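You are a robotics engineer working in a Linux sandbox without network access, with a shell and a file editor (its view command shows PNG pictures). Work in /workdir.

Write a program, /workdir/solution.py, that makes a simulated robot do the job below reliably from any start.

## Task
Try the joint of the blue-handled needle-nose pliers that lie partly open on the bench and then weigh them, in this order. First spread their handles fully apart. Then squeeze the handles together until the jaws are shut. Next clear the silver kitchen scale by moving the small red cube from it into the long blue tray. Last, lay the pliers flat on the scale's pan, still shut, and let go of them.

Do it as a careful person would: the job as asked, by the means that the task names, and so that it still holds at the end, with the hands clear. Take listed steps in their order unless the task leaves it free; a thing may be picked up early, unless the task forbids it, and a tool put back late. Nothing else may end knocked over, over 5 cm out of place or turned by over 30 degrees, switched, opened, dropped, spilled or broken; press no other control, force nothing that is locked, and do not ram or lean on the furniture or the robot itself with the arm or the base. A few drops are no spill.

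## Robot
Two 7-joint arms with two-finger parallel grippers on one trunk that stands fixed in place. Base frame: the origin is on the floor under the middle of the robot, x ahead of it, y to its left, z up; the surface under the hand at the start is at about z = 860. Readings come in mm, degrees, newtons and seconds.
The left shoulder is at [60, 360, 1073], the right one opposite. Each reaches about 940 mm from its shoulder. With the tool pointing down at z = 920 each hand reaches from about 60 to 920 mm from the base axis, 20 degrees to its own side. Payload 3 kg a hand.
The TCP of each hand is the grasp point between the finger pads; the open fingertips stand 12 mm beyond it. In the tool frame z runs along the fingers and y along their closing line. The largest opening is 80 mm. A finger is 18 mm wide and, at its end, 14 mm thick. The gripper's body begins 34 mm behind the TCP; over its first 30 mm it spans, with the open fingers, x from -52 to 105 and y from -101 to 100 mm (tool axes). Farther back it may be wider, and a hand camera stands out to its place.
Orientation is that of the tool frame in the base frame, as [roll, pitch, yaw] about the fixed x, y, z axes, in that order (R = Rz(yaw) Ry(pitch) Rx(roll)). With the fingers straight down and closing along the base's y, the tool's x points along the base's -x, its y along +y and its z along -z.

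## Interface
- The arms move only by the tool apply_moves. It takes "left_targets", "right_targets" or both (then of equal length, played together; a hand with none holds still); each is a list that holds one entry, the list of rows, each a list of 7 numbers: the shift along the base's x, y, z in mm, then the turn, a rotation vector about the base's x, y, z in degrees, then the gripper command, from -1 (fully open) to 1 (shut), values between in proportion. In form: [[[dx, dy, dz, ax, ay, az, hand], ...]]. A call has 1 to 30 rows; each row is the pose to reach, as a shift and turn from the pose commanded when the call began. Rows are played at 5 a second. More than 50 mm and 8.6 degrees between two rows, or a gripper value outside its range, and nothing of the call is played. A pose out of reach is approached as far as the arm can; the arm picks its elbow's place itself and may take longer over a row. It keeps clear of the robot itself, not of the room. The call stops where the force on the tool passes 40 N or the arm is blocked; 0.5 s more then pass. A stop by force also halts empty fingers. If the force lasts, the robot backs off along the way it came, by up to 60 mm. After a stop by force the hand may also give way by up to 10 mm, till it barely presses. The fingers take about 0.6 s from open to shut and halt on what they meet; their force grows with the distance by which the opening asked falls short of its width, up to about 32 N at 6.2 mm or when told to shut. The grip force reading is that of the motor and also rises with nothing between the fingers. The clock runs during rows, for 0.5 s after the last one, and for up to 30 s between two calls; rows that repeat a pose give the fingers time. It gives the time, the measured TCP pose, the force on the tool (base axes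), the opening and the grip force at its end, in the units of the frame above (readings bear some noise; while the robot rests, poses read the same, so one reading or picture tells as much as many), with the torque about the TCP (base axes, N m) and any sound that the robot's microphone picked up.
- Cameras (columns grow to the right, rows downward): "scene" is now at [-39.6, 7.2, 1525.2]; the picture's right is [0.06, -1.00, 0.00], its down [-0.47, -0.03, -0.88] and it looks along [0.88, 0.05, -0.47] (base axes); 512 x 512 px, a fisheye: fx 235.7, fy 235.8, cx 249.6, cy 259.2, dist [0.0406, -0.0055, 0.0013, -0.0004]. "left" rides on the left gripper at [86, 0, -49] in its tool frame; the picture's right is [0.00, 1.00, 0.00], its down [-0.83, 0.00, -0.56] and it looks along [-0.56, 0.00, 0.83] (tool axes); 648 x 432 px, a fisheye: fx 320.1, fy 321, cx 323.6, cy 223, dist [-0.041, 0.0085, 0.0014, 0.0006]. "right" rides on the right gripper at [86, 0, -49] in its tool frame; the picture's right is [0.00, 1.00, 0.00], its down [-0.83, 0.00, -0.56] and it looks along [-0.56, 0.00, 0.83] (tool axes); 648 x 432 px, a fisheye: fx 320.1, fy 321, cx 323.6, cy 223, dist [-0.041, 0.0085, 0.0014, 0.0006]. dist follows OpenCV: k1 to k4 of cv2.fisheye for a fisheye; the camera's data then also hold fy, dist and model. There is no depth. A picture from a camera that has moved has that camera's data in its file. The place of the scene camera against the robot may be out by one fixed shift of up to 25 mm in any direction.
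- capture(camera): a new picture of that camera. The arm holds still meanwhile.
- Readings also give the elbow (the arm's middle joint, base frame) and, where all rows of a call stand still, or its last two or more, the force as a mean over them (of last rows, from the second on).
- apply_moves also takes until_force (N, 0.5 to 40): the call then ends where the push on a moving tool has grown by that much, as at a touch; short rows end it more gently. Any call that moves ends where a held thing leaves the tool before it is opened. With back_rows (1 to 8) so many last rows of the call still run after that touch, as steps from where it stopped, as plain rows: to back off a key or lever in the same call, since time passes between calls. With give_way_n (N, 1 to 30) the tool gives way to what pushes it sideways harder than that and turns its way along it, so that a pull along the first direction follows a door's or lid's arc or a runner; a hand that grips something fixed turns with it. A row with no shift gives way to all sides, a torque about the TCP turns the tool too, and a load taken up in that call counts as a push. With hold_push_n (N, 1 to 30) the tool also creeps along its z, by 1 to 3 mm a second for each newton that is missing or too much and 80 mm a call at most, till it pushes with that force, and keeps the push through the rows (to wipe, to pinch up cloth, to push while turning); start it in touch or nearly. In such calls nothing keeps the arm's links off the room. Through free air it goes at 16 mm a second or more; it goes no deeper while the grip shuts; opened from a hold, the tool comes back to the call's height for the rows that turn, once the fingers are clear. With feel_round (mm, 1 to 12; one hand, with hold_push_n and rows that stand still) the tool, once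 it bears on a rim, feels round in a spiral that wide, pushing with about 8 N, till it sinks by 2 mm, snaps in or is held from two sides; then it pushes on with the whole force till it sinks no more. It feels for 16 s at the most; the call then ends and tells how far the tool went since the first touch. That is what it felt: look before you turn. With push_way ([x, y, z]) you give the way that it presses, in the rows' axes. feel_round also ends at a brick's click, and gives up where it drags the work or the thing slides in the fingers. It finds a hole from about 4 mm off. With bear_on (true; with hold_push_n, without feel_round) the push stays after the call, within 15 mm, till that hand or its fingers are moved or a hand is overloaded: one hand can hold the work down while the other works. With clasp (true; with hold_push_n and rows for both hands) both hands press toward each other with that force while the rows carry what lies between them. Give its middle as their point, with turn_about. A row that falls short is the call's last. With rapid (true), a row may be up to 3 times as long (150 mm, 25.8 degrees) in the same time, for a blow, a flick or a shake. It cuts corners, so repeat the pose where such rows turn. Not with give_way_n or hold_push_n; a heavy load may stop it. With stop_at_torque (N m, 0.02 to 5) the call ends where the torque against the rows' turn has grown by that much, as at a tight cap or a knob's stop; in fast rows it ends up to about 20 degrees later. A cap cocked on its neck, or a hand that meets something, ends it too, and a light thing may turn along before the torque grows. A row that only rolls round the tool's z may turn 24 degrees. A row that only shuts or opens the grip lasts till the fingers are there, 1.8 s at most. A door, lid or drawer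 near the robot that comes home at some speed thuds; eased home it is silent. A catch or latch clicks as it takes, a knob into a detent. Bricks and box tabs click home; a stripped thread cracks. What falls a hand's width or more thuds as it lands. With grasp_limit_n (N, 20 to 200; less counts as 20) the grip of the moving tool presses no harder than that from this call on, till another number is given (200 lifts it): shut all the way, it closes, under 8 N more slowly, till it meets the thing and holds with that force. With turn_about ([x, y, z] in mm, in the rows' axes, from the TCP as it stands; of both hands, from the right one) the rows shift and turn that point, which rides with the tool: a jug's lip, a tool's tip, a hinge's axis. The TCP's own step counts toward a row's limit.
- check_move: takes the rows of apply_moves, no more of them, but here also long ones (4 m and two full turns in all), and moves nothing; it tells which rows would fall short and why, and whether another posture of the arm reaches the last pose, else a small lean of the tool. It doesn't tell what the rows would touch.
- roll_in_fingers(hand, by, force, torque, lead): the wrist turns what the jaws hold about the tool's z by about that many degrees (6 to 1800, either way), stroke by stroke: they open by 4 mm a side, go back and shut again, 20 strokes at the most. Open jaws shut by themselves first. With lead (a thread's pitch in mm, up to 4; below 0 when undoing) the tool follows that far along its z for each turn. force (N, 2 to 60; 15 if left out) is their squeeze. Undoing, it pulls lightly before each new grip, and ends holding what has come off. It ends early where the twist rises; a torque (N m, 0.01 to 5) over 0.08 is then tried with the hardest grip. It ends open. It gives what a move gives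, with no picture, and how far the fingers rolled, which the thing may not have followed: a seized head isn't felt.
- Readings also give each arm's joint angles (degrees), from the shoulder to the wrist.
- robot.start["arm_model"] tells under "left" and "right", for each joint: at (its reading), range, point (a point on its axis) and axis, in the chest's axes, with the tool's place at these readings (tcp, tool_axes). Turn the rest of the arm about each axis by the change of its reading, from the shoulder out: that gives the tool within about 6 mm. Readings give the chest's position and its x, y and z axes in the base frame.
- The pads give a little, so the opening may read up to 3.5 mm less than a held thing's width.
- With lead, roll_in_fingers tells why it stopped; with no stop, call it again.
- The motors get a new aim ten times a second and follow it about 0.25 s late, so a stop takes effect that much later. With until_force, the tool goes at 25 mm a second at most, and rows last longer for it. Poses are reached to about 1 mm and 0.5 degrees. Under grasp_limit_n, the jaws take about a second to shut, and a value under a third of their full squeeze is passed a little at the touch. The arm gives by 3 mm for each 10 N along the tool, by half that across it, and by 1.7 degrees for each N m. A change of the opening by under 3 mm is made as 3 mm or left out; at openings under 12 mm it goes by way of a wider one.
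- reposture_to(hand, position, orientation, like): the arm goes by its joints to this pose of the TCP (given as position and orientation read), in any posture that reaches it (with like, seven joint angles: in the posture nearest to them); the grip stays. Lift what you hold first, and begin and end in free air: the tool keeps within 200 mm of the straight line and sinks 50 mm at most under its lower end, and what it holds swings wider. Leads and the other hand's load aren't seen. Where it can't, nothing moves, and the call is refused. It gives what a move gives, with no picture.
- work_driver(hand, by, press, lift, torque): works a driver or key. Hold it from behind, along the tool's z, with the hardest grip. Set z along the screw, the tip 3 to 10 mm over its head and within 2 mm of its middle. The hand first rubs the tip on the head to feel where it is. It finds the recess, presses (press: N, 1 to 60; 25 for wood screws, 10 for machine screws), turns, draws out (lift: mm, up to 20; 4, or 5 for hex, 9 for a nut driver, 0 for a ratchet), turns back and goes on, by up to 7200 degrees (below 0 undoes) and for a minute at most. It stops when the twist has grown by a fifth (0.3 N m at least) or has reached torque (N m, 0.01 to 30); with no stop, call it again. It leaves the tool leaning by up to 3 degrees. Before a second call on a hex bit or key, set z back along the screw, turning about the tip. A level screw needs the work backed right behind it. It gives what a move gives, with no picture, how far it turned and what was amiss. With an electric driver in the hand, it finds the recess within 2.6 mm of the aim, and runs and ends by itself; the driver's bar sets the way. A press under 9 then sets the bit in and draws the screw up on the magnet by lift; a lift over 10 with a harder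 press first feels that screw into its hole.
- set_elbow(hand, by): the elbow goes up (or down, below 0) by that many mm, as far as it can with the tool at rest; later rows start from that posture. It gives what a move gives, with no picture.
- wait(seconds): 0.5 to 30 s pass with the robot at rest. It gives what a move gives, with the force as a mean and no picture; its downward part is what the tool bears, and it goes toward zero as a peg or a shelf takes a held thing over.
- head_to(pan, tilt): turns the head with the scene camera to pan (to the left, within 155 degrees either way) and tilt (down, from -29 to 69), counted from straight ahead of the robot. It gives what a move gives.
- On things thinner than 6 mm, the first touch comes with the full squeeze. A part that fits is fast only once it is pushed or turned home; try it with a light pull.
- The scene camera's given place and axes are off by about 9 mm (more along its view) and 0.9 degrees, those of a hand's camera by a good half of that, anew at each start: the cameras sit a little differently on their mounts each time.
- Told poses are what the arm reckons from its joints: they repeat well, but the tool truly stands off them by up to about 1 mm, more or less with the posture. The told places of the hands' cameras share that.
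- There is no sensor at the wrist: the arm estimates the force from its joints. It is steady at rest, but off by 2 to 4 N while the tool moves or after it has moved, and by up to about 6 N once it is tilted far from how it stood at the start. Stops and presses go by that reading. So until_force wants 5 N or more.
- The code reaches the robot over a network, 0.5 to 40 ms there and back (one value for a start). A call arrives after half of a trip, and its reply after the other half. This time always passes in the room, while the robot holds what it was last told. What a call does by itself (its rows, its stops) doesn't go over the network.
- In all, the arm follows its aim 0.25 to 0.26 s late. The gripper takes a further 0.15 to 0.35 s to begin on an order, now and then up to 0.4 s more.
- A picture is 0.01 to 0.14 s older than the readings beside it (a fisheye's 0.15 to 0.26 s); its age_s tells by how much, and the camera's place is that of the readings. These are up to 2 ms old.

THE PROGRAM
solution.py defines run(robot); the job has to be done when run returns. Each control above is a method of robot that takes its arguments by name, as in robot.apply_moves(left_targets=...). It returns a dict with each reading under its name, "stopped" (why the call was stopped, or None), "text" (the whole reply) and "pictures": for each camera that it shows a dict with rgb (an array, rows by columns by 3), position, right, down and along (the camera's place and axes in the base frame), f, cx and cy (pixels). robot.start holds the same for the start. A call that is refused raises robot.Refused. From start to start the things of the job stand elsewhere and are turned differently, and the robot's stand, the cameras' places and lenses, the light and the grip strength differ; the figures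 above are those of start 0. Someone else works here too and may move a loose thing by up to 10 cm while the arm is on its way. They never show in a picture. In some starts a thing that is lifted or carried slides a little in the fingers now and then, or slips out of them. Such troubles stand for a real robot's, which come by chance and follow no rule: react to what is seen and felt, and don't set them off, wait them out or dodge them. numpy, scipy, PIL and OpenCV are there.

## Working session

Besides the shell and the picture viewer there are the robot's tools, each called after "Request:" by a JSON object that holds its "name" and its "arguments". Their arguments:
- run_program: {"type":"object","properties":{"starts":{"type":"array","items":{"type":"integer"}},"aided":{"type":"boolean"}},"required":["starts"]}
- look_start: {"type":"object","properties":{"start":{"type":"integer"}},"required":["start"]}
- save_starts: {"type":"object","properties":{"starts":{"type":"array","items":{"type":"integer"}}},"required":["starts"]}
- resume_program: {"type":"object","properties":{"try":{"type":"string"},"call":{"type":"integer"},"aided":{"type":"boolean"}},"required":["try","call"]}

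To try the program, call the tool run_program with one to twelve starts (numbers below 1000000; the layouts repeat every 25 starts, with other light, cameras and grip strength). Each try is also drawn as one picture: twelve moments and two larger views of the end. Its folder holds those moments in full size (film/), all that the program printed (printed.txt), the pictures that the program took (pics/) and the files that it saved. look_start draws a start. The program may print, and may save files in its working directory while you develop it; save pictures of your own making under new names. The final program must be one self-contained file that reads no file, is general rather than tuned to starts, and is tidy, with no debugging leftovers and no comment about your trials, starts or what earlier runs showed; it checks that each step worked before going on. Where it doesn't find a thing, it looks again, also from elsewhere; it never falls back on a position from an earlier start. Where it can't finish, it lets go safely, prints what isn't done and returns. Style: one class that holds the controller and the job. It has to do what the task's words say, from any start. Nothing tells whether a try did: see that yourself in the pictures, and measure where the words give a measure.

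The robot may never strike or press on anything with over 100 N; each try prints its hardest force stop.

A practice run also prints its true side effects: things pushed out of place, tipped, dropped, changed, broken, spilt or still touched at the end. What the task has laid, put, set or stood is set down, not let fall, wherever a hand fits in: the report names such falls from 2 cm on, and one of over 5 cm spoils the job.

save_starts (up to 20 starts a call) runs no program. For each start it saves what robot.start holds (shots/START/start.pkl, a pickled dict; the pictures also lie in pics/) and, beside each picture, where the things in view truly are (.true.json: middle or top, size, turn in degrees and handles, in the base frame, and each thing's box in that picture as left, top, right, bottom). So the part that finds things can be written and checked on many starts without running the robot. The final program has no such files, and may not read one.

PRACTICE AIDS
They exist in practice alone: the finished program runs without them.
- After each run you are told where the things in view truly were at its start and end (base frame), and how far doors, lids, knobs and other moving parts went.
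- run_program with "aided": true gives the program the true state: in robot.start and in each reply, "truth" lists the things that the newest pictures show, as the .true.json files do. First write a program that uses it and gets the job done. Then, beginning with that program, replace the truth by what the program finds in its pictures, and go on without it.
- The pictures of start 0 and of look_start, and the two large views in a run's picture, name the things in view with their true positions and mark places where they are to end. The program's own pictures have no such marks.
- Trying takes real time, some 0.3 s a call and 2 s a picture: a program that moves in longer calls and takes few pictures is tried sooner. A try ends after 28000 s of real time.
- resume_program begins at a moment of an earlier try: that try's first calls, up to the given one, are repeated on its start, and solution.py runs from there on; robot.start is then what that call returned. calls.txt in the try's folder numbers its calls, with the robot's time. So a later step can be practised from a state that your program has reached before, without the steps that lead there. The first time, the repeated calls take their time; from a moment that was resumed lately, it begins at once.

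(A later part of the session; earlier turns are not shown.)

```bash
cd /workdir; cat > summ.py <<'E'
import json,pickle,sys,glob
for s in range(25):
    try: d=pickle.load(open(f'shots/{s}/start.pkl','rb'))
    except: continue
    th={}
    for c in ['scene','right','left']:
        for t in json.load(open(f'shots/{s}/pics/000_{c}.true.json'))['things']:
            th[t['name']+('_top' if 'top' in t else '')]=t
    print(s,'L',d['left_position'],d['left_orientation'],'R',d['right_position'],d['right_orientation'],d['chest position'],d['head pan, tilt'])
    for n in ['pliers handle','needle-nose pliers','test cube','kitchen scale','kitchen scale pan_top','parts tray','kitchen scale tare button']:
        t=th.get(n)
        if t: print('    ',n,{k:v for k,v in t.items() if k in('centre','top','size','yaw','pivot','now','shut_open','foot_top_z','axis')})
    print('    ',[ (k,v.get('centre')) for k,v in th.items() if not any(w in k for w in ['pliers','cube','scale','tray'])])
E
python3 summ.py
python3 -c "
from PIL import Image
for c,(w,h) in dict(left=(648,432),right=(648,432)).items():
  for part in range(2):
    im=Image.new('RGB',(w*3,h*3))
    for i in range(9):
        im.paste(Image.open(f'shots/{i+9*part}/pics/000_{c}.png'),((i%3)*w,(i//3)*h))
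    im.save(f'/tmp/m_{c}{part}.png')
im=Image.new('RGB',(512*4,512*3))
for i in range(12): im.paste(Image.open(f'shots/{i}/pics/000_scene.png'),((i%4)*512,(i//4)*512))
im.save('/tmp/m_scene.png')
"
```

```text
0 L [557.5, 274.2, 1119.3] [180.0, 0.0, 179.9] R [621.6, -197.0, 1139.3] [-180.0, 0.0, 179.9] [0.0, -0.1, 1073.2] [3.3, 27.9]
     pliers handle {'centre': [715.0, 46.0, 865.0], 'axis': [0.0, 0.0, -1.0], 'pivot': [760.0, 46.0, 865.0], 'now': 11.6, 'shut_open': [0.0, 30.0]}
     needle-nose pliers {'centre': [736.0, 21.0, 865.0], 'size': [162.0, 38.0, 15.0], 'yaw': -152.0, 'foot_top_z': [858.0, 873.0]}
     test cube {'centre': [712.0, 270.0, 893.0], 'size': [30.0, 30.0, 30.0], 'yaw': 34.0, 'foot_top_z': [878.0, 908.0]}
     kitchen scale {'centre': [700.0, 230.0, 869.0], 'size': [170.0, 220.0, 18.0], 'yaw': 180.0, 'foot_top_z': [860.0, 878.0]}
     kitchen scale pan_top {'top': [700.0, 212.0, 878.0], 'size': [146.0, 140.0], 'yaw': 180.0}
     parts tray {'centre': [720.0, -115.0, 872.0], 'size': [340.0, 110.0, 25.0], 'yaw': 180.0, 'foot_top_z': [860.0, 885.0]}
     kitchen scale tare button {'centre': [645.0, 316.0, 879.0], 'axis': [0.0, 0.0, -1.0], 'now': -0.0, 'shut_open': [0.0, 2.0]}
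     [('failed print', [850.0, 0.0, 871.0]), ('dryer dial', [891.0, -200.0, 887.0]), ('hex driver', [829.0, 430.0, 866.0]), ('fresh desiccant sachet', [830.0, -390.0, 868.0]), ('dryer start button', [919.0, -370.0, 912.0]), ('exhaust switch', [637.0, -629.0, 1174.0])]
1 L [586.3, 261.2, 1174.9] [180.0, 0.0, 179.9] R [568.0, -226.3, 1119.2] [-180.0, 0.0, 179.9] [0.1, -0.1, 1073.0] [18.3, 38.4]
     pliers handle {'centre': [754.0, -19.0, 865.0], 'axis': [0.0, 0.0, -1.0], 'pivot': [799.0, -23.0, 865.0], 'now': 11.6, 'shut_open': [0.0, 30.0]}
     needle-nose pliers {'centre': [773.0, -47.0, 865.0], 'size': [162.0, 38.0, 15.0], 'yaw': -156.0, 'foot_top_z': [858.0, 873.0]}
     test cube {'centre': [838.0, 132.0, 893.0], 'size': [30.0, 30.0, 30.0], 'yaw': -80.0, 'foot_top_z': [878.0, 908.0]}
     kitchen scale {'centre': [800.0, 180.0, 869.0], 'size': [170.0, 220.0, 18.0], 'yaw': 180.0, 'foot_top_z': [860.0, 878.0]}
     kitchen scale pan_top {'top': [800.0, 162.0, 878.0], 'size': [146.0, 140.0], 'yaw': 180.0}
     parts tray {'centre': [795.0, -221.0, 872.0], 'size': [340.0, 110.0, 25.0], 'yaw': -178.0, 'foot_top_z': [860.0, 885.0]}
     kitchen scale tare button {'centre': [745.0, 266.0, 879.0], 'axis': [0.0, 0.0, -1.0], 'now': -0.0, 'shut_open': [0.0, 2.0]}
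     []
2 L [599.1, 281.2, 1130.6] [180.0, 0.0, 179.9] R [665.4, -202.5, 1098.7] [-180.0, -0.1, -179.9] [0.0, 0.1, 1073.0] [8.2, 59.2]
     pliers handle {'centre': [805.0, 17.0, 865.0], 'axis': [0.0, 0.0, -1.0], 'pivot': [770.0, 45.0, 865.0], 'now': 11.6, 'shut_open': [0.0, 30.0]}
     needle-nose pliers {'centre': [804.0, 50.0, 865.0], 'size': [162.0, 38.0, 15.0], 'yaw': -9.0, 'foot_top_z': [858.0, 873.0]}
     test cube {'centre': [866.0, 202.0, 893.0], 'size': [30.0, 30.0, 30.0], 'yaw': 107.0, 'foot_top_z': [878.0, 908.0]}
     kitchen scale {'centre': [800.0, 230.0, 869.0], 'size': [170.0, 220.0, 18.0], 'yaw': -180.0, 'foot_top_z': [860.0, 878.0]}
     kitchen scale pan_top {'top': [800.0, 212.0, 878.0], 'size': [146.0, 140.0], 'yaw': -180.0}
     parts tray {'centre': [820.0, -115.0, 872.0], 'size': [340.0, 110.0, 25.0], 'yaw': -180.0, 'foot_top_z': [860.0, 885.0]}
     kitchen scale tare button {'centre': [745.0, 316.0, 879.0], 'axis': [0.0, 0.0, -1.0], 'now': -0.0, 'shut_open': [0.0, 2.0]}
     [('failed print', [950.0, 0.0, 871.0]), ('dryer dial', [991.0, -200.0, 887.0]), ('fresh desiccant sachet', [930.0, -390.0, 868.0]), ('dryer start button', [1019.0, -370.0, 912.0]), ('hex driver', [928.0, 430.0, 866.0])]
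3 L [546.0, 174.8, 1183.0] [180.0, 0.0, 180.0] R [494.1, -287.8, 1115.9] [180.0, 0.1, 179.9] [-0.1, 0.1, 1072.9] [-22.4, 20.5]
     pliers handle {'centre': [719.0, -82.0, 865.0], 'axis': [0.0, 0.0, -1.0], 'pivot': [675.0, -70.0, 865.0], 'now': 11.6, 'shut_open': [0.0, 30.0]}
     needle-nose pliers {'centre': [705.0, -52.0, 865.0], 'size': [162.0, 38.0, 15.0], 'yaw': 13.0, 'foot_top_z': [858.0, 873.0]}
     test cube {'centre': [755.0, 71.0, 893.0], 'size': [30.0, 30.0, 30.0], 'yaw': 136.0, 'foot_top_z': [878.0, 908.0]}
     kitchen scale {'centre': [700.0, 130.0, 869.0], 'size': [170.0, 220.0, 18.0], 'yaw': 180.0, 'foot_top_z': [860.0, 878.0]}
     kitchen scale pan_top {'top': [700.0, 112.0, 878.0], 'size': [146.0, 140.0], 'yaw': 180.0}
     parts tray {'centre': [720.0, -215.0, 872.0], 'size': [340.0, 110.0, 25.0], 'yaw': -180.0, 'foot_top_z': [860.0, 885.0]}
     kitchen scale tare button {'centre': [645.0, 216.0, 879.0], 'axis': [0.0, 0.0, -1.0], 'now': -0.0, 'shut_open': [0.0, 2.0]}
     [('failed print', [831.0, -380.0, 871.0]), ('hex driver', [828.0, 330.0, 866.0])]
4 L [590.6, 269.6, 1130.7] [180.0, -0.1, -180.0] R [630.2, -299.3, 1109.6] [-180.0, 0.0, -179.9] [0.0, -0.1, 1073.0] [-14.2, 44.5]
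     pliers handle {'centre': [670.0, -52.0, 865.0], 'axis': [0.0, 0.0, -1.0], 'pivot': [715.0, -56.0, 865.0], 'now': 11.6, 'shut_open': [0.0, 30.0]}
     needle-nose pliers {'centre': [689.0, -80.0, 865.0], 'size': [162.0, 38.0, 15.0], 'yaw': -156.0, 'foot_top_z': [858.0, 873.0]}
     test cube {'centre': [688.0, 107.0, 893.0], 'size': [30.0, 30.0, 30.0], 'yaw': 144.0, 'foot_top_z': [878.0, 908.0]}
     kitchen scale {'centre': [750.0, 130.0, 869.0], 'size': [170.0, 220.0, 18.0], 'yaw': 180.0, 'foot_top_z': [860.0, 878.0]}
     kitchen scale pan_top {'top': [750.0, 112.0, 878.0], 'size': [146.0, 140.0], 'yaw': 180.0}
     parts tray {'centre': [699.0, -239.0, 872.0], 'size': [340.0, 110.0, 25.0], 'yaw': -15.0, 'foot_top_z': [860.0, 885.0]}
     kitchen scale tare button {'centre': [695.0, 216.0, 879.0], 'axis': [0.0, 0.0, -1.0], 'now': -0.0, 'shut_open': [0.0, 2.0]}
     [('failed print', [900.0, -100.0, 871.0]), ('dryer dial', [941.0, -300.0, 887.0]), ('hex driver', [879.0, 330.0, 866.0]), ('fresh desiccant sachet', [880.0, -490.0, 868.0]), ('ball bearing', [880.0, 470.0, 863.0]), ('dryer start button', [969.0, -470.0, 912.0])]
5 L [477.5, 327.4, 1141.8] [180.0, 0.0, 180.0] R [626.1, -176.0, 1133.1] [-180.0, 0.0, 180.0] [0.0, -0.0, 1073.0] [4.2, 44.1]
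     pliers handle {'centre': [636.0, 75.0, 865.0], 'axis': [0.0, 0.0, -1.0], 'pivot': [628.0, 31.0, 865.0], 'now': 11.6, 'shut_open': [0.0, 30.0]}
     needle-nose pliers {'centre': [607.0, 58.0, 865.0], 'size': [162.0, 38.0, 15.0], 'yaw': 109.0, 'foot_top_z': [858.0, 873.0]}
     test cube {'centre': [820.0, 184.0, 893.0], 'size': [30.0, 30.0, 30.0], 'yaw': 48.0, 'foot_top_z': [878.0, 908.0]}
     kitchen scale {'centre': [750.0, 230.0, 869.0], 'size': [170.0, 220.0, 18.0], 'yaw': 180.0, 'foot_top_z': [860.0, 878.0]}
     kitchen scale pan_top {'top': [750.0, 212.0, 878.0], 'size': [146.0, 140.0], 'yaw': 180.0}
     parts tray {'centre': [735.0, -210.0, 872.0], 'size': [340.0, 110.0, 25.0], 'yaw': 89.0, 'foot_top_z': [860.0, 885.0]}
     kitchen scale tare button {'centre': [695.0, 316.0, 879.0], 'axis': [0.0, 0.0, -1.0], 'now': -0.0, 'shut_open': [0.0, 2.0]}
     [('failed print', [900.0, 0.0, 871.0]), ('dryer dial', [941.0, -200.0, 887.0]), ('fresh desiccant sachet', [880.0, -390.0, 868.0])]
6 L [598.5, 198.5, 1099.6] [180.0, 0.0, -180.0] R [596.3, -226.5, 1174.7] [-180.0, 0.0, 180.0] [-0.0, 0.0, 1073.0] [17.9, 62.2]
     pliers handle {'centre': [659.0, -35.0, 865.0], 'axis': [0.0, 0.0, -1.0], 'pivot': [628.0, -2.0, 865.0], 'now': 11.6, 'shut_open': [0.0, 30.0]}
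     needle-nose pliers {'centre': [663.0, -2.0, 865.0], 'size': [162.0, 38.0, 15.0], 'yaw': -18.0, 'foot_top_z': [858.0, 873.0]}
     test cube {'centre': [778.0, 238.0, 893.0], 'size': [30.0, 30.0, 30.0], 'yaw': 166.0, 'foot_top_z': [878.0, 908.0]}
     kitchen scale {'centre': [750.0, 180.0, 869.0], 'size': [170.0, 220.0, 18.0], 'yaw': 180.0, 'foot_top_z': [860.0, 878.0]}
     kitchen scale pan_top {'top': [750.0, 162.0, 878.0], 'size': [146.0, 140.0], 'yaw': 180.0}
     parts tray {'centre': [770.0, -165.0, 872.0], 'size': [340.0, 110.0, 25.0], 'yaw': 180.0, 'foot_top_z': [860.0, 885.0]}
     kitchen scale tare button {'centre': [695.0, 266.0, 879.0], 'axis': [0.0, 0.0, -1.0], 'now': -0.0, 'shut_open': [0.0, 2.0]}
     [('hex driver', [879.0, 380.0, 866.0]), ('failed print', [880.0, -331.0, 871.0]), ('dryer dial', [941.0, -250.0, 887.0])]
7 L [663.2, 176.6, 1123.3] [-180.0, 0.0, 179.9] R [490.8, -243.0, 1152.2] [-179.9, -0.1, -179.9] [-0.0, 0.1, 1073.0] [-15.3, 40.0]
     pliers handle {'centre': [734.0, -74.0, 865.0], 'axis': [0.0, 0.0, -1.0], 'pivot': [691.0, -58.0, 865.0], 'now': 11.6, 'shut_open': [0.0, 30.0]}
     needle-nose pliers {'centre': [722.0, -42.0, 865.0], 'size': [162.0, 38.0, 15.0], 'yaw': 9.0, 'foot_top_z': [858.0, 873.0]}
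     test cube {'centre': [813.0, 144.0, 893.0], 'size': [30.0, 30.0, 30.0], 'yaw': 159.0, 'foot_top_z': [878.0, 908.0]}
     kitchen scale {'centre': [800.0, 130.0, 869.0], 'size': [170.0, 220.0, 18.0], 'yaw': 180.0, 'foot_top_z': [860.0, 878.0]}
     kitchen scale pan_top {'top': [800.0, 112.0, 878.0], 'size': [146.0, 140.0], 'yaw': 180.0}
     parts tray {'centre': [758.0, -291.0, 872.0], 'size': [340.0, 110.0, 25.0], 'yaw': -58.0, 'foot_top_z': [860.0, 885.0]}
     kitchen scale tare button {'centre': [745.0, 216.0, 879.0], 'axis': [0.0, 0.0, -1.0], 'now': -0.0, 'shut_open': [0.0, 2.0]}
     [('hex driver', [929.0, 330.0, 866.0])]
8 L [548.9, 174.2, 1139.4] [179.9, -0.1, -180.0] R [591.5, -269.6, 1112.5] [180.0, 0.0, 180.0] [-0.0, -0.1, 1073.0] [16.0, 46.1]
     pliers handle {'centre': [758.0, -53.0, 865.0], 'axis': [0.0, 0.0, -1.0], 'pivot': [799.0, -72.0, 865.0], 'now': 11.6, 'shut_open': [0.0, 30.0]}
     needle-nose pliers {'centre': [767.0, -85.0, 865.0], 'size': [162.0, 38.0, 15.0], 'yaw': -176.0, 'foot_top_z': [858.0, 873.0]}
     test cube {'centre': [801.0, 124.0, 893.0], 'size': [30.0, 30.0, 30.0], 'yaw': 19.0, 'foot_top_z': [878.0, 908.0]}
     kitchen scale {'centre': [800.0, 180.0, 869.0], 'size': [170.0, 220.0, 18.0], 'yaw': 180.0, 'foot_top_z': [860.0, 878.0]}
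     kitchen scale pan_top {'top': [800.0, 162.0, 878.0], 'size': [146.0, 140.0], 'yaw': 180.0}
     parts tray {'centre': [812.0, -196.0, 872.0], 'size': [340.0, 110.0, 25.0], 'yaw': 178.0, 'foot_top_z': [860.0, 885.0]}
     kitchen scale tare button {'centre': [745.0, 266.0, 879.0], 'axis': [0.0, 0.0, -1.0], 'now': -0.0, 'shut_open': [0.0, 2.0]}
     [('failed print', [931.0, -330.0, 871.0]), ('exhaust switch', [737.0, -679.0, 1174.0])]
9 L [634.4, 252.4, 1179.2] [-180.0, 0.0, 180.0] R [499.9, -204.6, 1125.9] [-180.0, 0.0, 180.0] [0.3, 0.0, 1073.0] [11.5, 45.5]
     pliers handle {'centre': [761.0, -17.0, 865.0], 'axis': [0.0, 0.0, -1.0], 'pivot': [718.0, -2.0, 865.0], 'now': 11.6, 'shut_open': [0.0, 30.0]}
     needle-nose pliers {'centre': [748.0, 14.0, 865.0], 'size': [162.0, 38.0, 15.0], 'yaw': 11.0, 'foot_top_z': [858.0, 873.0]}
     test cube {'centre': [761.0, 208.0, 893.0], 'size': [30.0, 30.0, 30.0], 'yaw': 135.0, 'foot_top_z': [878.0, 908.0]}
     kitchen scale {'centre': [750.0, 180.0, 869.0], 'size': [170.0, 220.0, 18.0], 'yaw': 180.0, 'foot_top_z': [860.0, 878.0]}
     kitchen scale pan_top {'top': [750.0, 162.0, 878.0], 'size': [146.0, 140.0], 'yaw': 180.0}
     parts tray {'centre': [742.0, -156.0, 872.0], 'size': [340.0, 110.0, 25.0], 'yaw': 175.0, 'foot_top_z': [860.0, 885.0]}
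     kitchen scale tare button {'centre': [695.0, 266.0, 879.0], 'axis': [0.0, 0.0, -1.0], 'now': -0.0, 'shut_open': [0.0, 2.0]}
     [('hex driver', [879.0, 380.0, 866.0])]
10 L [560.0, 235.3, 1128.7] [-179.9, 0.0, 179.9] R [543.7, -189.8, 1153.8] [-179.8, 0.1, -179.8] [0.1, -0.1, 1072.8] [-22.3, 37.3]
     pliers handle {'centre': [731.0, -43.0, 865.0], 'axis': [0.0, 0.0, -1.0], 'pivot': [721.0, 2.0, 865.0], 'now': 11.6, 'shut_open': [0.0, 30.0]}
     needle-nose pliers {'centre': [751.0, -16.0, 865.0], 'size': [162.0, 38.0, 15.0], 'yaw': -48.0, 'foot_top_z': [858.0, 873.0]}
     test cube {'centre': [728.0, 242.0, 893.0], 'size': [30.0, 30.0, 30.0], 'yaw': 53.0, 'foot_top_z': [878.0, 908.0]}
     kitchen scale {'centre': [750.0, 180.0, 869.0], 'size': [170.0, 220.0, 18.0], 'yaw': 180.0, 'foot_top_z': [860.0, 878.0]}
     kitchen scale pan_top {'top': [750.0, 162.0, 878.0], 'size': [146.0, 140.0], 'yaw': 180.0}
     parts tray {'centre': [770.0, -165.0, 872.0], 'size': [340.0, 110.0, 25.0], 'yaw': 180.0, 'foot_top_z': [860.0, 885.0]}
     kitchen scale tare button {'centre': [695.0, 266.0, 879.0], 'axis': [0.0, 0.0, -1.0], 'now': -0.0, 'shut_open': [0.0, 2.0]}
     [('hex driver', [879.0, 380.0, 866.0])]
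11 L [577.3, 244.3, 1124.5] [180.0, 0.0, 180.0] R [548.4, -188.8, 1189.0] [180.0, 0.0, -180.0] [0.2, -0.1, 1073.0] [10.7, 31.2]
     pliers handle {'centre': [728.0, -3.0, 865.0], 'axis': [0.0, 0.0, -1.0], 'pivot': [749.0, -43.0, 865.0], 'now': 11.6, 'shut_open': [0.0, 30.0]}
     needle-nose pliers {'centre': [715.0, -35.0, 865.0], 'size': [162.0, 38.0, 15.0], 'yaw': 148.0, 'foot_top_z': [858.0, 873.0]}
     test cube {'centre': [764.0, 136.0, 893.0], 'size': [30.0, 30.0, 30.0], 'yaw': 177.0, 'foot_top_z': [878.0, 908.0]}
     kitchen scale {'centre': [750.0, 180.0, 869.0], 'size': [170.0, 220.0, 18.0], 'yaw': 180.0, 'foot_top_z': [860.0, 878.0]}
     kitchen scale pan_top {'top': [750.0, 162.0, 878.0], 'size': [146.0, 140.0], 'yaw': 180.0}
     parts tray {'centre': [770.0, -165.0, 872.0], 'size': [340.0, 110.0, 25.0], 'yaw': 180.0, 'foot_top_z': [860.0, 885.0]}
     kitchen scale tare button {'centre': [695.0, 266.0, 879.0], 'axis': [0.0, 0.0, -1.0], 'now': -0.0, 'shut_open': [0.0, 2.0]}
     [('hex driver', [879.0, 380.0, 866.0])]
12 L [460.1, 263.9, 1135.2] [180.0, 0.0, -179.9] R [638.2, -174.2, 1187.4] [180.0, 0.0, 180.0] [-0.0, 0.0, 1073.3] [-17.1, 47.9]
     pliers handle {'centre': [670.0, 42.0, 865.0], 'axis': [0.0, 0.0, -1.0], 'pivot': [710.0, 20.0, 865.0], 'now': 11.6, 'shut_open': [0.0, 30.0]}
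     needle-nose pliers {'centre': [677.0, 9.0, 865.0], 'size': [162.0, 38.0, 15.0], 'yaw': -180.0, 'foot_top_z': [858.0, 873.0]}
     test cube {'centre': [793.0, 148.0, 893.0], 'size': [30.0, 30.0, 30.0], 'yaw': -133.0, 'foot_top_z': [878.0, 908.0]}
     kitchen scale {'centre': [750.0, 230.0, 869.0], 'size': [170.0, 220.0, 18.0], 'yaw': -180.0, 'foot_top_z': [860.0, 878.0]}
     kitchen scale pan_top {'top': [750.0, 212.0, 878.0], 'size': [146.0, 140.0], 'yaw': -180.0}
     parts tray {'centre': [711.0, -197.0, 872.0], 'size': [340.0, 110.0, 25.0], 'yaw': -120.0, 'foot_top_z': [860.0, 885.0]}
     kitchen scale tare button {'centre': [695.0, 316.0, 879.0], 'axis': [0.0, 0.0, -1.0], 'now': -0.0, 'shut_open': [0.0, 2.0]}
     [('failed print', [900.0, 0.0, 871.0]), ('dryer dial', [941.0, -200.0, 887.0])]
13 L [548.8, 173.7, 1171.4] [180.0, -0.1, -180.0] R [556.2, -284.7, 1118.8] [-180.0, 0.0, -180.0] [0.1, -0.0, 1072.9] [12.6, 48.6]
     pliers handle {'centre': [734.0, -70.0, 865.0], 'axis': [0.0, 0.0, -1.0], 'pivot': [695.0, -46.0, 865.0], 'now': 11.6, 'shut_open': [0.0, 30.0]}
     needle-nose pliers {'centre': [728.0, -36.0, 865.0], 'size': [162.0, 38.0, 15.0], 'yaw': -2.0, 'foot_top_z': [858.0, 873.0]}
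     test cube {'centre': [691.0, 139.0, 893.0], 'size': [30.0, 30.0, 30.0], 'yaw': -92.0, 'foot_top_z': [878.0, 908.0]}
     kitchen scale {'centre': [750.0, 130.0, 869.0], 'size': [170.0, 220.0, 18.0], 'yaw': -180.0, 'foot_top_z': [860.0, 878.0]}
     kitchen scale pan_top {'top': [750.0, 112.0, 878.0], 'size': [146.0, 140.0], 'yaw': -180.0}
     parts tray {'centre': [721.0, -226.0, 872.0], 'size': [340.0, 110.0, 25.0], 'yaw': 12.0, 'foot_top_z': [860.0, 885.0]}
     kitchen scale tare button {'centre': [695.0, 216.0, 879.0], 'axis': [0.0, 0.0, -1.0], 'now': -0.0, 'shut_open': [0.0, 2.0]}
     [('failed print', [881.0, -380.0, 871.0]), ('dryer dial', [941.0, -300.0, 887.0])]
14 L [596.8, 252.1, 1140.5] [-180.0, 0.0, 180.0] R [592.0, -366.6, 1152.9] [179.9, -0.1, 180.0] [0.0, 0.1, 1073.0] [-5.1, 24.0]
     pliers handle {'centre': [616.0, -59.0, 865.0], 'axis': [0.0, 0.0, -1.0], 'pivot': [571.0, -58.0, 865.0], 'now': 11.6, 'shut_open': [0.0, 30.0]}
     needle-nose pliers {'centre': [595.0, -33.0, 865.0], 'size': [162.0, 38.0, 15.0], 'yaw': 29.0, 'foot_top_z': [858.0, 873.0]}
     test cube {'centre': [633.0, 95.0, 893.0], 'size': [30.0, 30.0, 30.0], 'yaw': -9.0, 'foot_top_z': [878.0, 908.0]}
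     kitchen scale {'centre': [700.0, 180.0, 869.0], 'size': [170.0, 220.0, 18.0], 'yaw': 180.0, 'foot_top_z': [860.0, 878.0]}
     kitchen scale pan_top {'top': [700.0, 162.0, 878.0], 'size': [146.0, 140.0], 'yaw': 180.0}
     parts tray {'centre': [710.0, -281.0, 872.0], 'size': [340.0, 110.0, 25.0], 'yaw': -89.0, 'foot_top_z': [860.0, 885.0]}
     kitchen scale tare button {'centre': [645.0, 266.0, 879.0], 'axis': [0.0, 0.0, -1.0], 'now': -0.0, 'shut_open': [0.0, 2.0]}
     [('hex driver', [829.0, 380.0, 866.0]), ('failed print', [830.0, -331.0, 871.0]), ('fresh desiccant sachet', [830.0, -440.0, 868.0]), ('dryer start button', [919.0, -420.0, 912.0]), ('dryer dial', [891.0, -250.0, 887.0]), ('ball bearing', [830.0, 480.0, 863.0])]
15 L [577.8, 196.0, 1122.1] [180.0, 0.1, 179.9] R [609.8, -278.7, 1128.6] [-180.0, 0.0, -180.0] [-0.2, 0.0, 1073.0] [-9.2, 22.4]
     pliers handle {'centre': [640.0, -2.0, 865.0], 'axis': [0.0, 0.0, -1.0], 'pivot': [681.0, -21.0, 865.0], 'now': 11.6, 'shut_open': [0.0, 30.0]}
     needle-nose pliers {'centre': [649.0, -35.0, 865.0], 'size': [162.0, 38.0, 15.0], 'yaw': -175.0, 'foot_top_z': [858.0, 873.0]}
     test cube {'centre': [798.0, 175.0, 893.0], 'size': [30.0, 30.0, 30.0], 'yaw': -96.0, 'foot_top_z': [878.0, 908.0]}
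     kitchen scale {'centre': [750.0, 180.0, 869.0], 'size': [170.0, 220.0, 18.0], 'yaw': -180.0, 'foot_top_z': [860.0, 878.0]}
     kitchen scale pan_top {'top': [750.0, 162.0, 878.0], 'size': [146.0, 140.0], 'yaw': -180.0}
     parts tray {'centre': [711.0, -188.0, 872.0], 'size': [340.0, 110.0, 25.0], 'yaw': -15.0, 'foot_top_z': [860.0, 885.0]}
     kitchen scale tare button {'centre': [695.0, 266.0, 879.0], 'axis': [0.0, 0.0, -1.0], 'now': -0.0, 'shut_open': [0.0, 2.0]}
     [('failed print', [900.0, -50.0, 871.0]), ('fresh desiccant sachet', [880.0, -440.0, 868.0]), ('dryer dial', [941.0, -250.0, 887.0]), ('hex driver', [878.0, 380.0, 866.0]), ('dryer start button', [969.0, -420.0, 912.0])]
16 L [529.7, 272.5, 1101.7] [180.0, 0.0, -180.0] R [488.6, -191.5, 1139.6] [180.0, 0.0, 179.9] [0.1, -0.2, 1073.1] [-22.4, 60.7]
     pliers handle {'centre': [655.0, 31.0, 865.0], 'axis': [0.0, 0.0, -1.0], 'pivot': [681.0, -6.0, 865.0], 'now': 11.6, 'shut_open': [0.0, 30.0]}
     needle-nose pliers {'centre': [647.0, -2.0, 865.0], 'size': [162.0, 38.0, 15.0], 'yaw': 155.0, 'foot_top_z': [858.0, 873.0]}
     test cube {'centre': [682.0, 85.0, 893.0], 'size': [30.0, 30.0, 30.0], 'yaw': 141.0, 'foot_top_z': [878.0, 908.0]}
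     kitchen scale {'centre': [700.0, 180.0, 869.0], 'size': [170.0, 220.0, 18.0], 'yaw': 180.0, 'foot_top_z': [860.0, 878.0]}
     kitchen scale pan_top {'top': [700.0, 162.0, 878.0], 'size': [146.0, 140.0], 'yaw': 180.0}
     parts tray {'centre': [720.0, -165.0, 872.0], 'size': [340.0, 110.0, 25.0], 'yaw': 180.0, 'foot_top_z': [860.0, 885.0]}
     kitchen scale tare button {'centre': [645.0, 266.0, 879.0], 'axis': [0.0, 0.0, -1.0], 'now': -0.0, 'shut_open': [0.0, 2.0]}
     [('hex driver', [829.0, 380.0, 866.0]), ('ball bearing', [830.0, 480.0, 863.0])]
17 L [537.0, 248.1, 1180.7] [179.9, 0.0, 180.0] R [506.3, -197.0, 1123.2] [180.0, 0.0, 180.0] [0.0, 0.1, 1073.1] [-9.6, 18.7]
     pliers handle {'centre': [790.0, -6.0, 865.0], 'axis': [0.0, 0.0, -1.0], 'pivot': [832.0, 10.0, 865.0], 'now': 11.6, 'shut_open': [0.0, 30.0]}
     needle-nose pliers {'centre': [819.0, -22.0, 865.0], 'size': [162.0, 38.0, 15.0], 'yaw': -130.0, 'foot_top_z': [858.0, 873.0]}
     test cube {'centre': [755.0, 155.0, 893.0], 'size': [30.0, 30.0, 30.0], 'yaw': 66.0, 'foot_top_z': [878.0, 908.0]}
     kitchen scale {'centre': [800.0, 180.0, 869.0], 'size': [170.0, 220.0, 18.0], 'yaw': 180.0, 'foot_top_z': [860.0, 878.0]}
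     kitchen scale pan_top {'top': [800.0, 162.0, 878.0], 'size': [146.0, 140.0], 'yaw': 180.0}
     parts tray {'centre': [820.0, -165.0, 872.0], 'size': [340.0, 110.0, 25.0], 'yaw': -180.0, 'foot_top_z': [860.0, 885.0]}
     kitchen scale tare button {'centre': [745.0, 266.0, 879.0], 'axis': [0.0, 0.0, -1.0], 'now': -0.0, 'shut_open': [0.0, 2.0]}
     []
18 L [663.9, 213.1, 1136.1] [180.0, 0.0, -180.0] R [459.4, -247.0, 1091.4] [179.9, 0.0, 179.9] [0.2, 0.0, 1073.1] [1.5, 24.4]
     pliers handle {'centre': [659.0, -57.0, 865.0], 'axis': [0.0, 0.0, -1.0], 'pivot': [702.0, -41.0, 865.0], 'now': 11.6, 'shut_open': [0.0, 30.0]}
     needle-nose pliers {'centre': [689.0, -73.0, 865.0], 'size': [162.0, 38.0, 15.0], 'yaw': -131.0, 'foot_top_z': [858.0, 873.0]}
     test cube {'centre': [730.0, 65.0, 893.0], 'size': [30.0, 30.0, 30.0], 'yaw': 161.0, 'foot_top_z': [878.0, 908.0]}
     kitchen scale {'centre': [750.0, 130.0, 869.0], 'size': [170.0, 220.0, 18.0], 'yaw': 180.0, 'foot_top_z': [860.0, 878.0]}
     kitchen scale pan_top {'top': [750.0, 112.0, 878.0], 'size': [146.0, 140.0], 'yaw': 180.0}
     parts tray {'centre': [770.0, -215.0, 872.0], 'size': [340.0, 110.0, 25.0], 'yaw': 180.0, 'foot_top_z': [860.0, 885.0]}
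     kitchen scale tare button {'centre': [695.0, 216.0, 879.0], 'axis': [0.0, 0.0, -1.0], 'now': -0.0, 'shut_open': [0.0, 2.0]}
     [('hex driver', [879.0, 330.0, 866.0]), ('ball bearing', [880.0, 470.0, 863.0])]
19 L [651.1, 249.7, 1138.2] [-180.0, 0.0, -180.0] R [535.1, -208.9, 1092.6] [-180.0, -0.1, 179.9] [0.1, -0.1, 1073.0] [-9.6, 42.6]
     pliers handle {'centre': [714.0, -31.0, 865.0], 'axis': [0.0, 0.0, -1.0], 'pivot': [669.0, -24.0, 865.0], 'now': 11.6, 'shut_open': [0.0, 30.0]}
     needle-nose pliers {'centre': [696.0, -3.0, 865.0], 'size': [162.0, 38.0, 15.0], 'yaw': 20.0, 'foot_top_z': [858.0, 873.0]}
     test cube {'centre': [694.0, 106.0, 893.0], 'size': [30.0, 30.0, 30.0], 'yaw': 173.0, 'foot_top_z': [878.0, 908.0]}
     kitchen scale {'centre': [750.0, 180.0, 869.0], 'size': [170.0, 220.0, 18.0], 'yaw': -180.0, 'foot_top_z': [860.0, 878.0]}
     kitchen scale pan_top {'top': [750.0, 162.0, 878.0], 'size': [146.0, 140.0], 'yaw': -180.0}
     parts tray {'centre': [669.0, -261.0, 872.0], 'size': [340.0, 110.0, 25.0], 'yaw': 110.0, 'foot_top_z': [860.0, 885.0]}
     kitchen scale tare button {'centre': [695.0, 266.0, 879.0], 'axis': [0.0, 0.0, -1.0], 'now': -0.0, 'shut_open': [0.0, 2.0]}
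     [('hex driver', [878.0, 380.0, 866.0]), ('ball bearing', [880.0, 520.0, 863.0]), ('failed print', [881.0, -330.0, 871.0])]
```

View /tmp/m_left0.png

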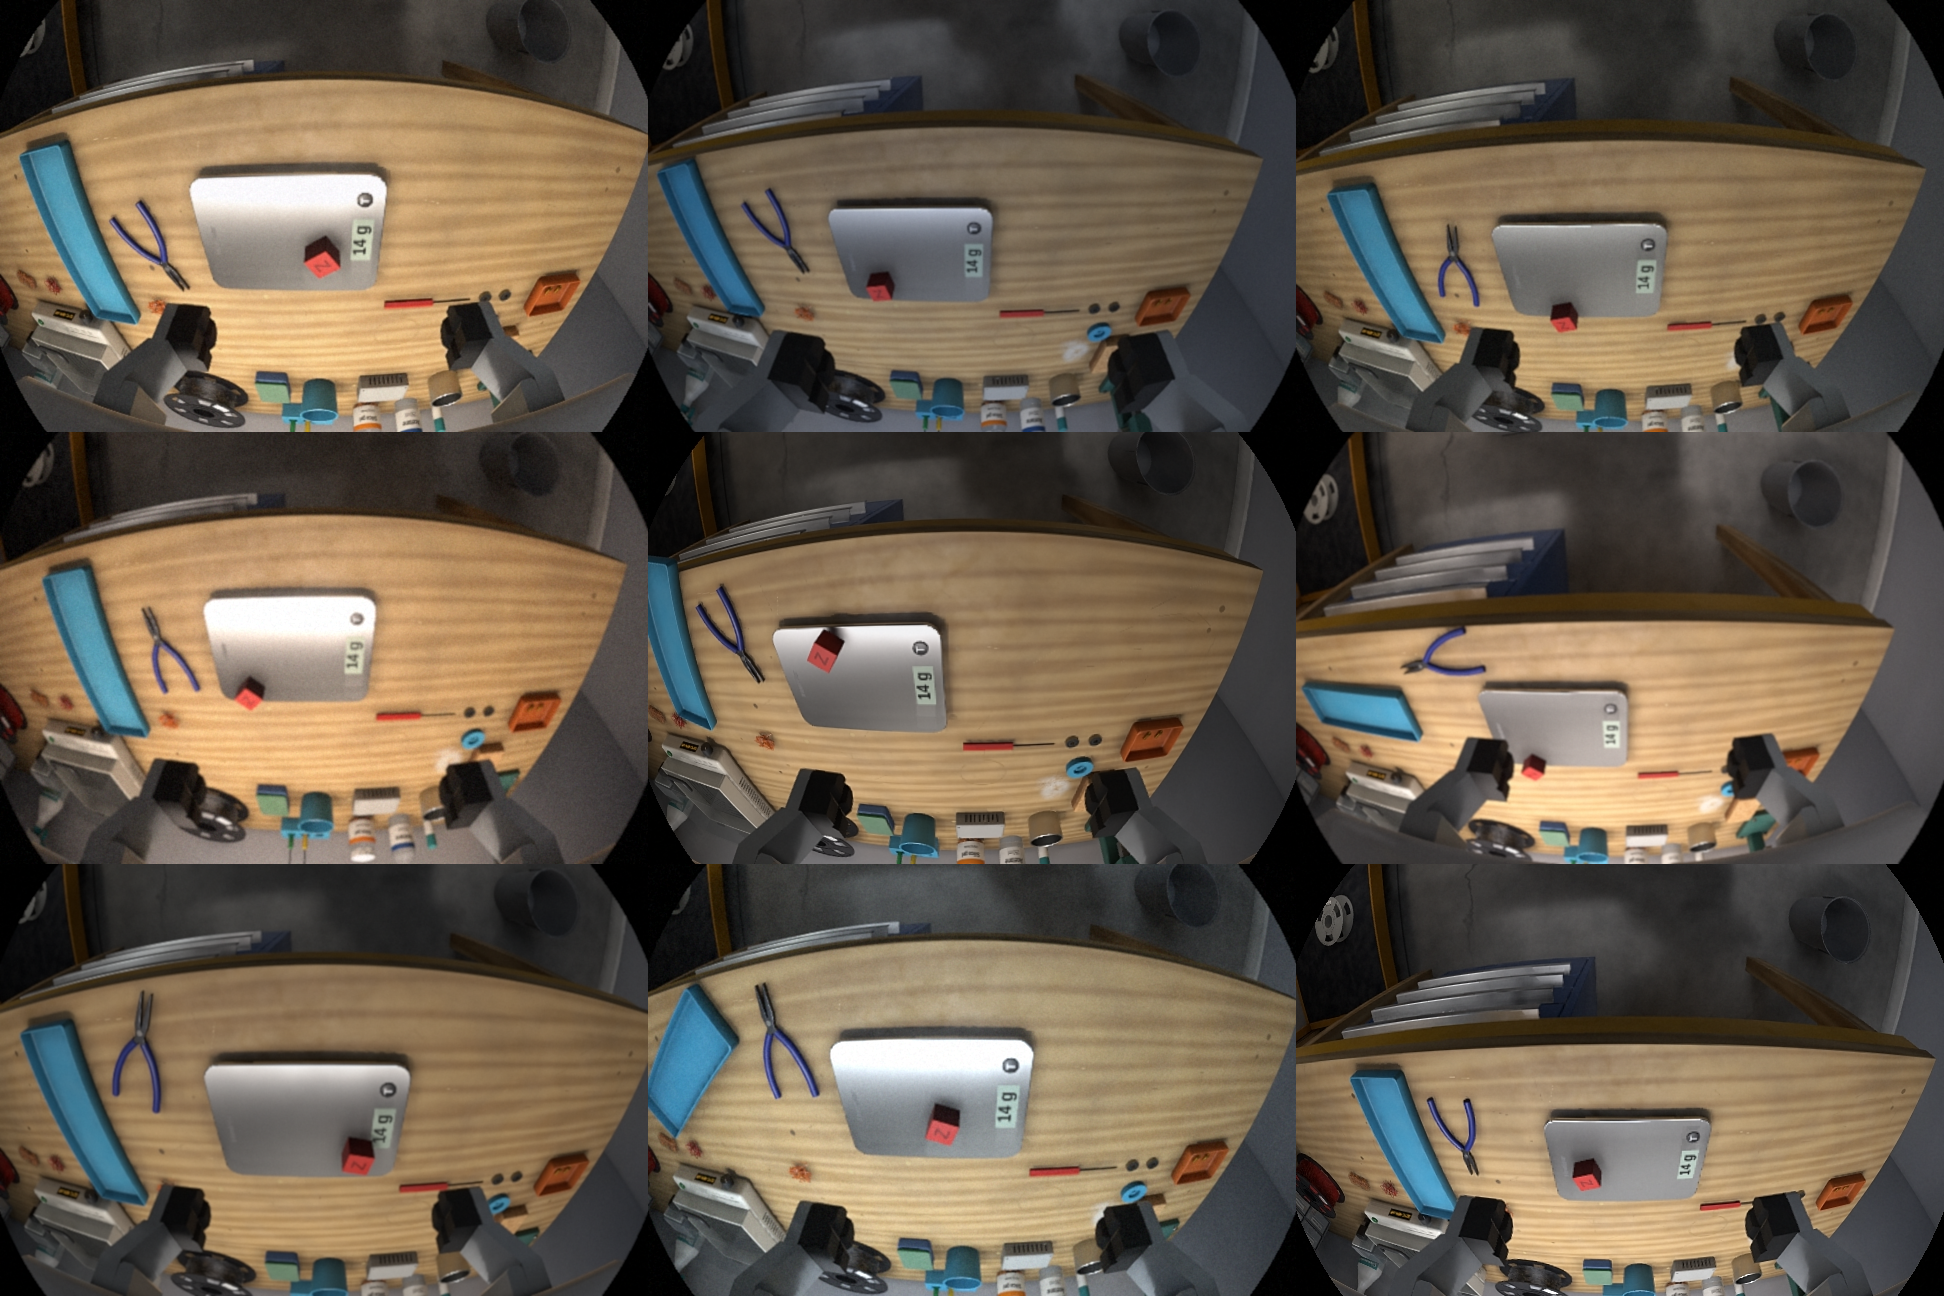

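View /tmp/m_right0.png

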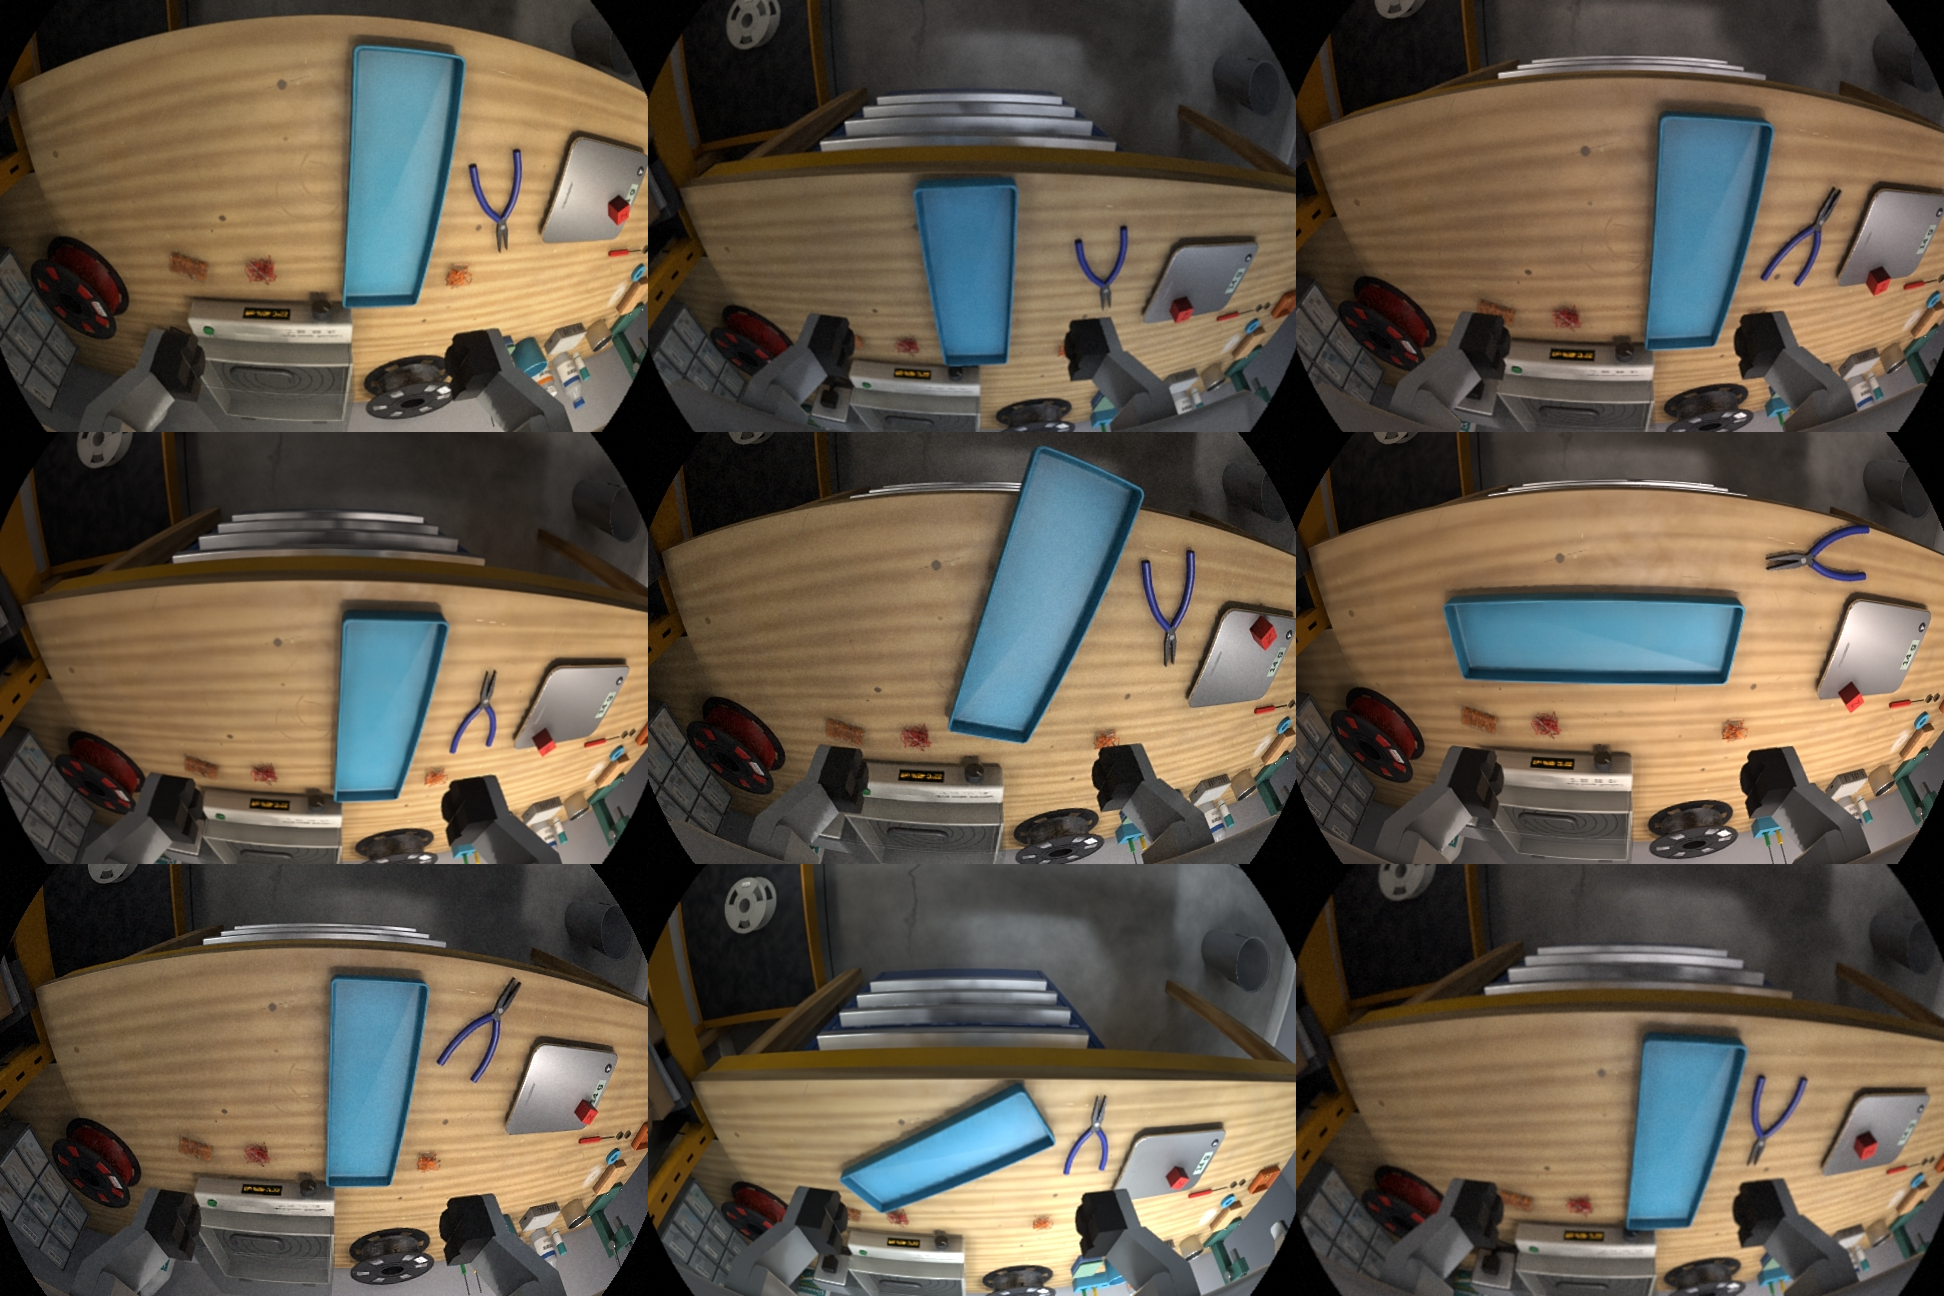

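```bash
cd /workdir; mkdir -p dev; cat > dev/base.py <<'E'
import numpy as np, cv2, pickle
from scipy.spatial.transform import Rotation as Rot
def tool_R(yaw, tilt=0.0):
    """yaw: direction (deg) in which camera looks (tool -x); tilt: fingers lean that way"""
    return Rot.from_euler('z',yaw,degrees=True)*Rot.from_euler('y',-tilt,degrees=True)*Rot.from_matrix(np.diag([-1.,1,-1]))
class B:
    def __init__(s, robot):
        s.r=robot; s.st=robot.start; s.grip={h:s.g(s.st[h+'_opening']) for h in('left','right')}; s.log=[]
        s.truth=robot.start.get('truth')
    def g(s,mm): return float(np.clip(1-mm/40,-1,1))
    def pose(s,h): return np.array(s.st[h+'_position']), Rot.from_euler('xyz',s.st[h+'_orientation'],degrees=True)
    def note(s,rep,tag=''):
        s.st={**s.st,**rep}
        if rep.get('truth'): s.truth=rep['truth']
        s.log.append((tag,{k:v for k,v in rep.items()}))
    def rows(s,h,p,R,op=None,step=30,turn=7,hold=0):
        p0,R0=s.pose(h)
        d=np.zeros(3) if p is None else np.array(p,float)-p0
        rv=np.zeros(3) if R is None else np.degrees((R*R0.inv()).as_rotvec())
        if op is not None: s.grip[h]=s.g(op)
        n=int(max(1,np.ceil(np.linalg.norm(d)/step),np.ceil(np.linalg.norm(rv)/turn)))
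        rows=[[*(d*k/n),*(rv*k/n),s.grip[h]] for k in range(1,n+1)]
        rows+= [rows[-1]]*hold
        return [[float(x) for x in r] for r in rows]
    def move(s,h,p=None,R=None,op=None,step=30,turn=7,hold=0,tag='',**kw):
        rows=s.rows(h,p,R,op,step,turn,hold)
        rep=s.r.apply_moves(**{h+'_targets':[rows]},**kw); s.note(rep,tag)
        print(tag,'t',rep['time'],rep[h+'_position'],rep[h+'_orientation'],'F',rep[h+'_contact_force'],'op',rep[h+'_opening'],'gf',rep[h+'_grip_force'],'stop',rep['stopped'],'pics',list(rep.get('pictures',{})))
        return rep
    def cap(s,c,tag=''):
        rep=s.r.capture(camera=c); s.note(rep,tag)
        t=s.thing('pliers handle'); 
        if t: print('   cap',tag,'joint',t['now'],'pivot',t['pivot'],'yaw',(s.thing('needle-nose pliers') or {}).get('yaw'))
        return rep['pictures'][c]
    def thing(s,n):
        tr=s.truth
        if tr is None: return None
        if isinstance(tr,dict): tr=tr.get('things',tr)
        for t in tr:
            if t['name']==n and 'top' not in t: return t
    def save(s): pickle.dump(s.log,open('log.pkl','wb'))
E
cat dev/base.py > solution.py; cat >> solution.py <<'E'
def run(robot):
    b=B(robot)
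    print(type(b.truth), str(b.truth)[:300])
    print([a for a in dir(robot) if not a.startswith('_')])
    piv=np.array(b.thing('pliers handle')['pivot']); yaw=b.thing('needle-nose pliers')['yaw']
    ax=yaw-15+0  # rough handle direction
    u=np.array([np.cos(np.radians(ax)),np.sin(np.radians(ax)),0])
    mid=piv+u*25
    rows=b.rows('left',[900,0,900],tool_R(0))
    r=robot.check_move(left_targets=[rows]); print({k:v for k,v in r.items()})
    # camera straight down over the pliers
    for i,(yw,tilt,hgt) in enumerate([(ax+180,0,230),(ax+180,-34,150),(ax+180-90,-34,130),(ax+180-90,0,130),(ax+180,0,110)]):
        R=tool_R(yw,tilt)
        al=R.apply([-0.56,0,0.83])
        cam=mid-al/abs(al[2])*hgt
        p=cam-R.apply([86,0,-49])
        rep=b.move('left',p,R,hold=2,tag=f'v{i}')
        if i==0: print(rep['text'], list(rep))
        b.cap('left',f'v{i}')
    b.save()
E
```

```text
(no output)
```

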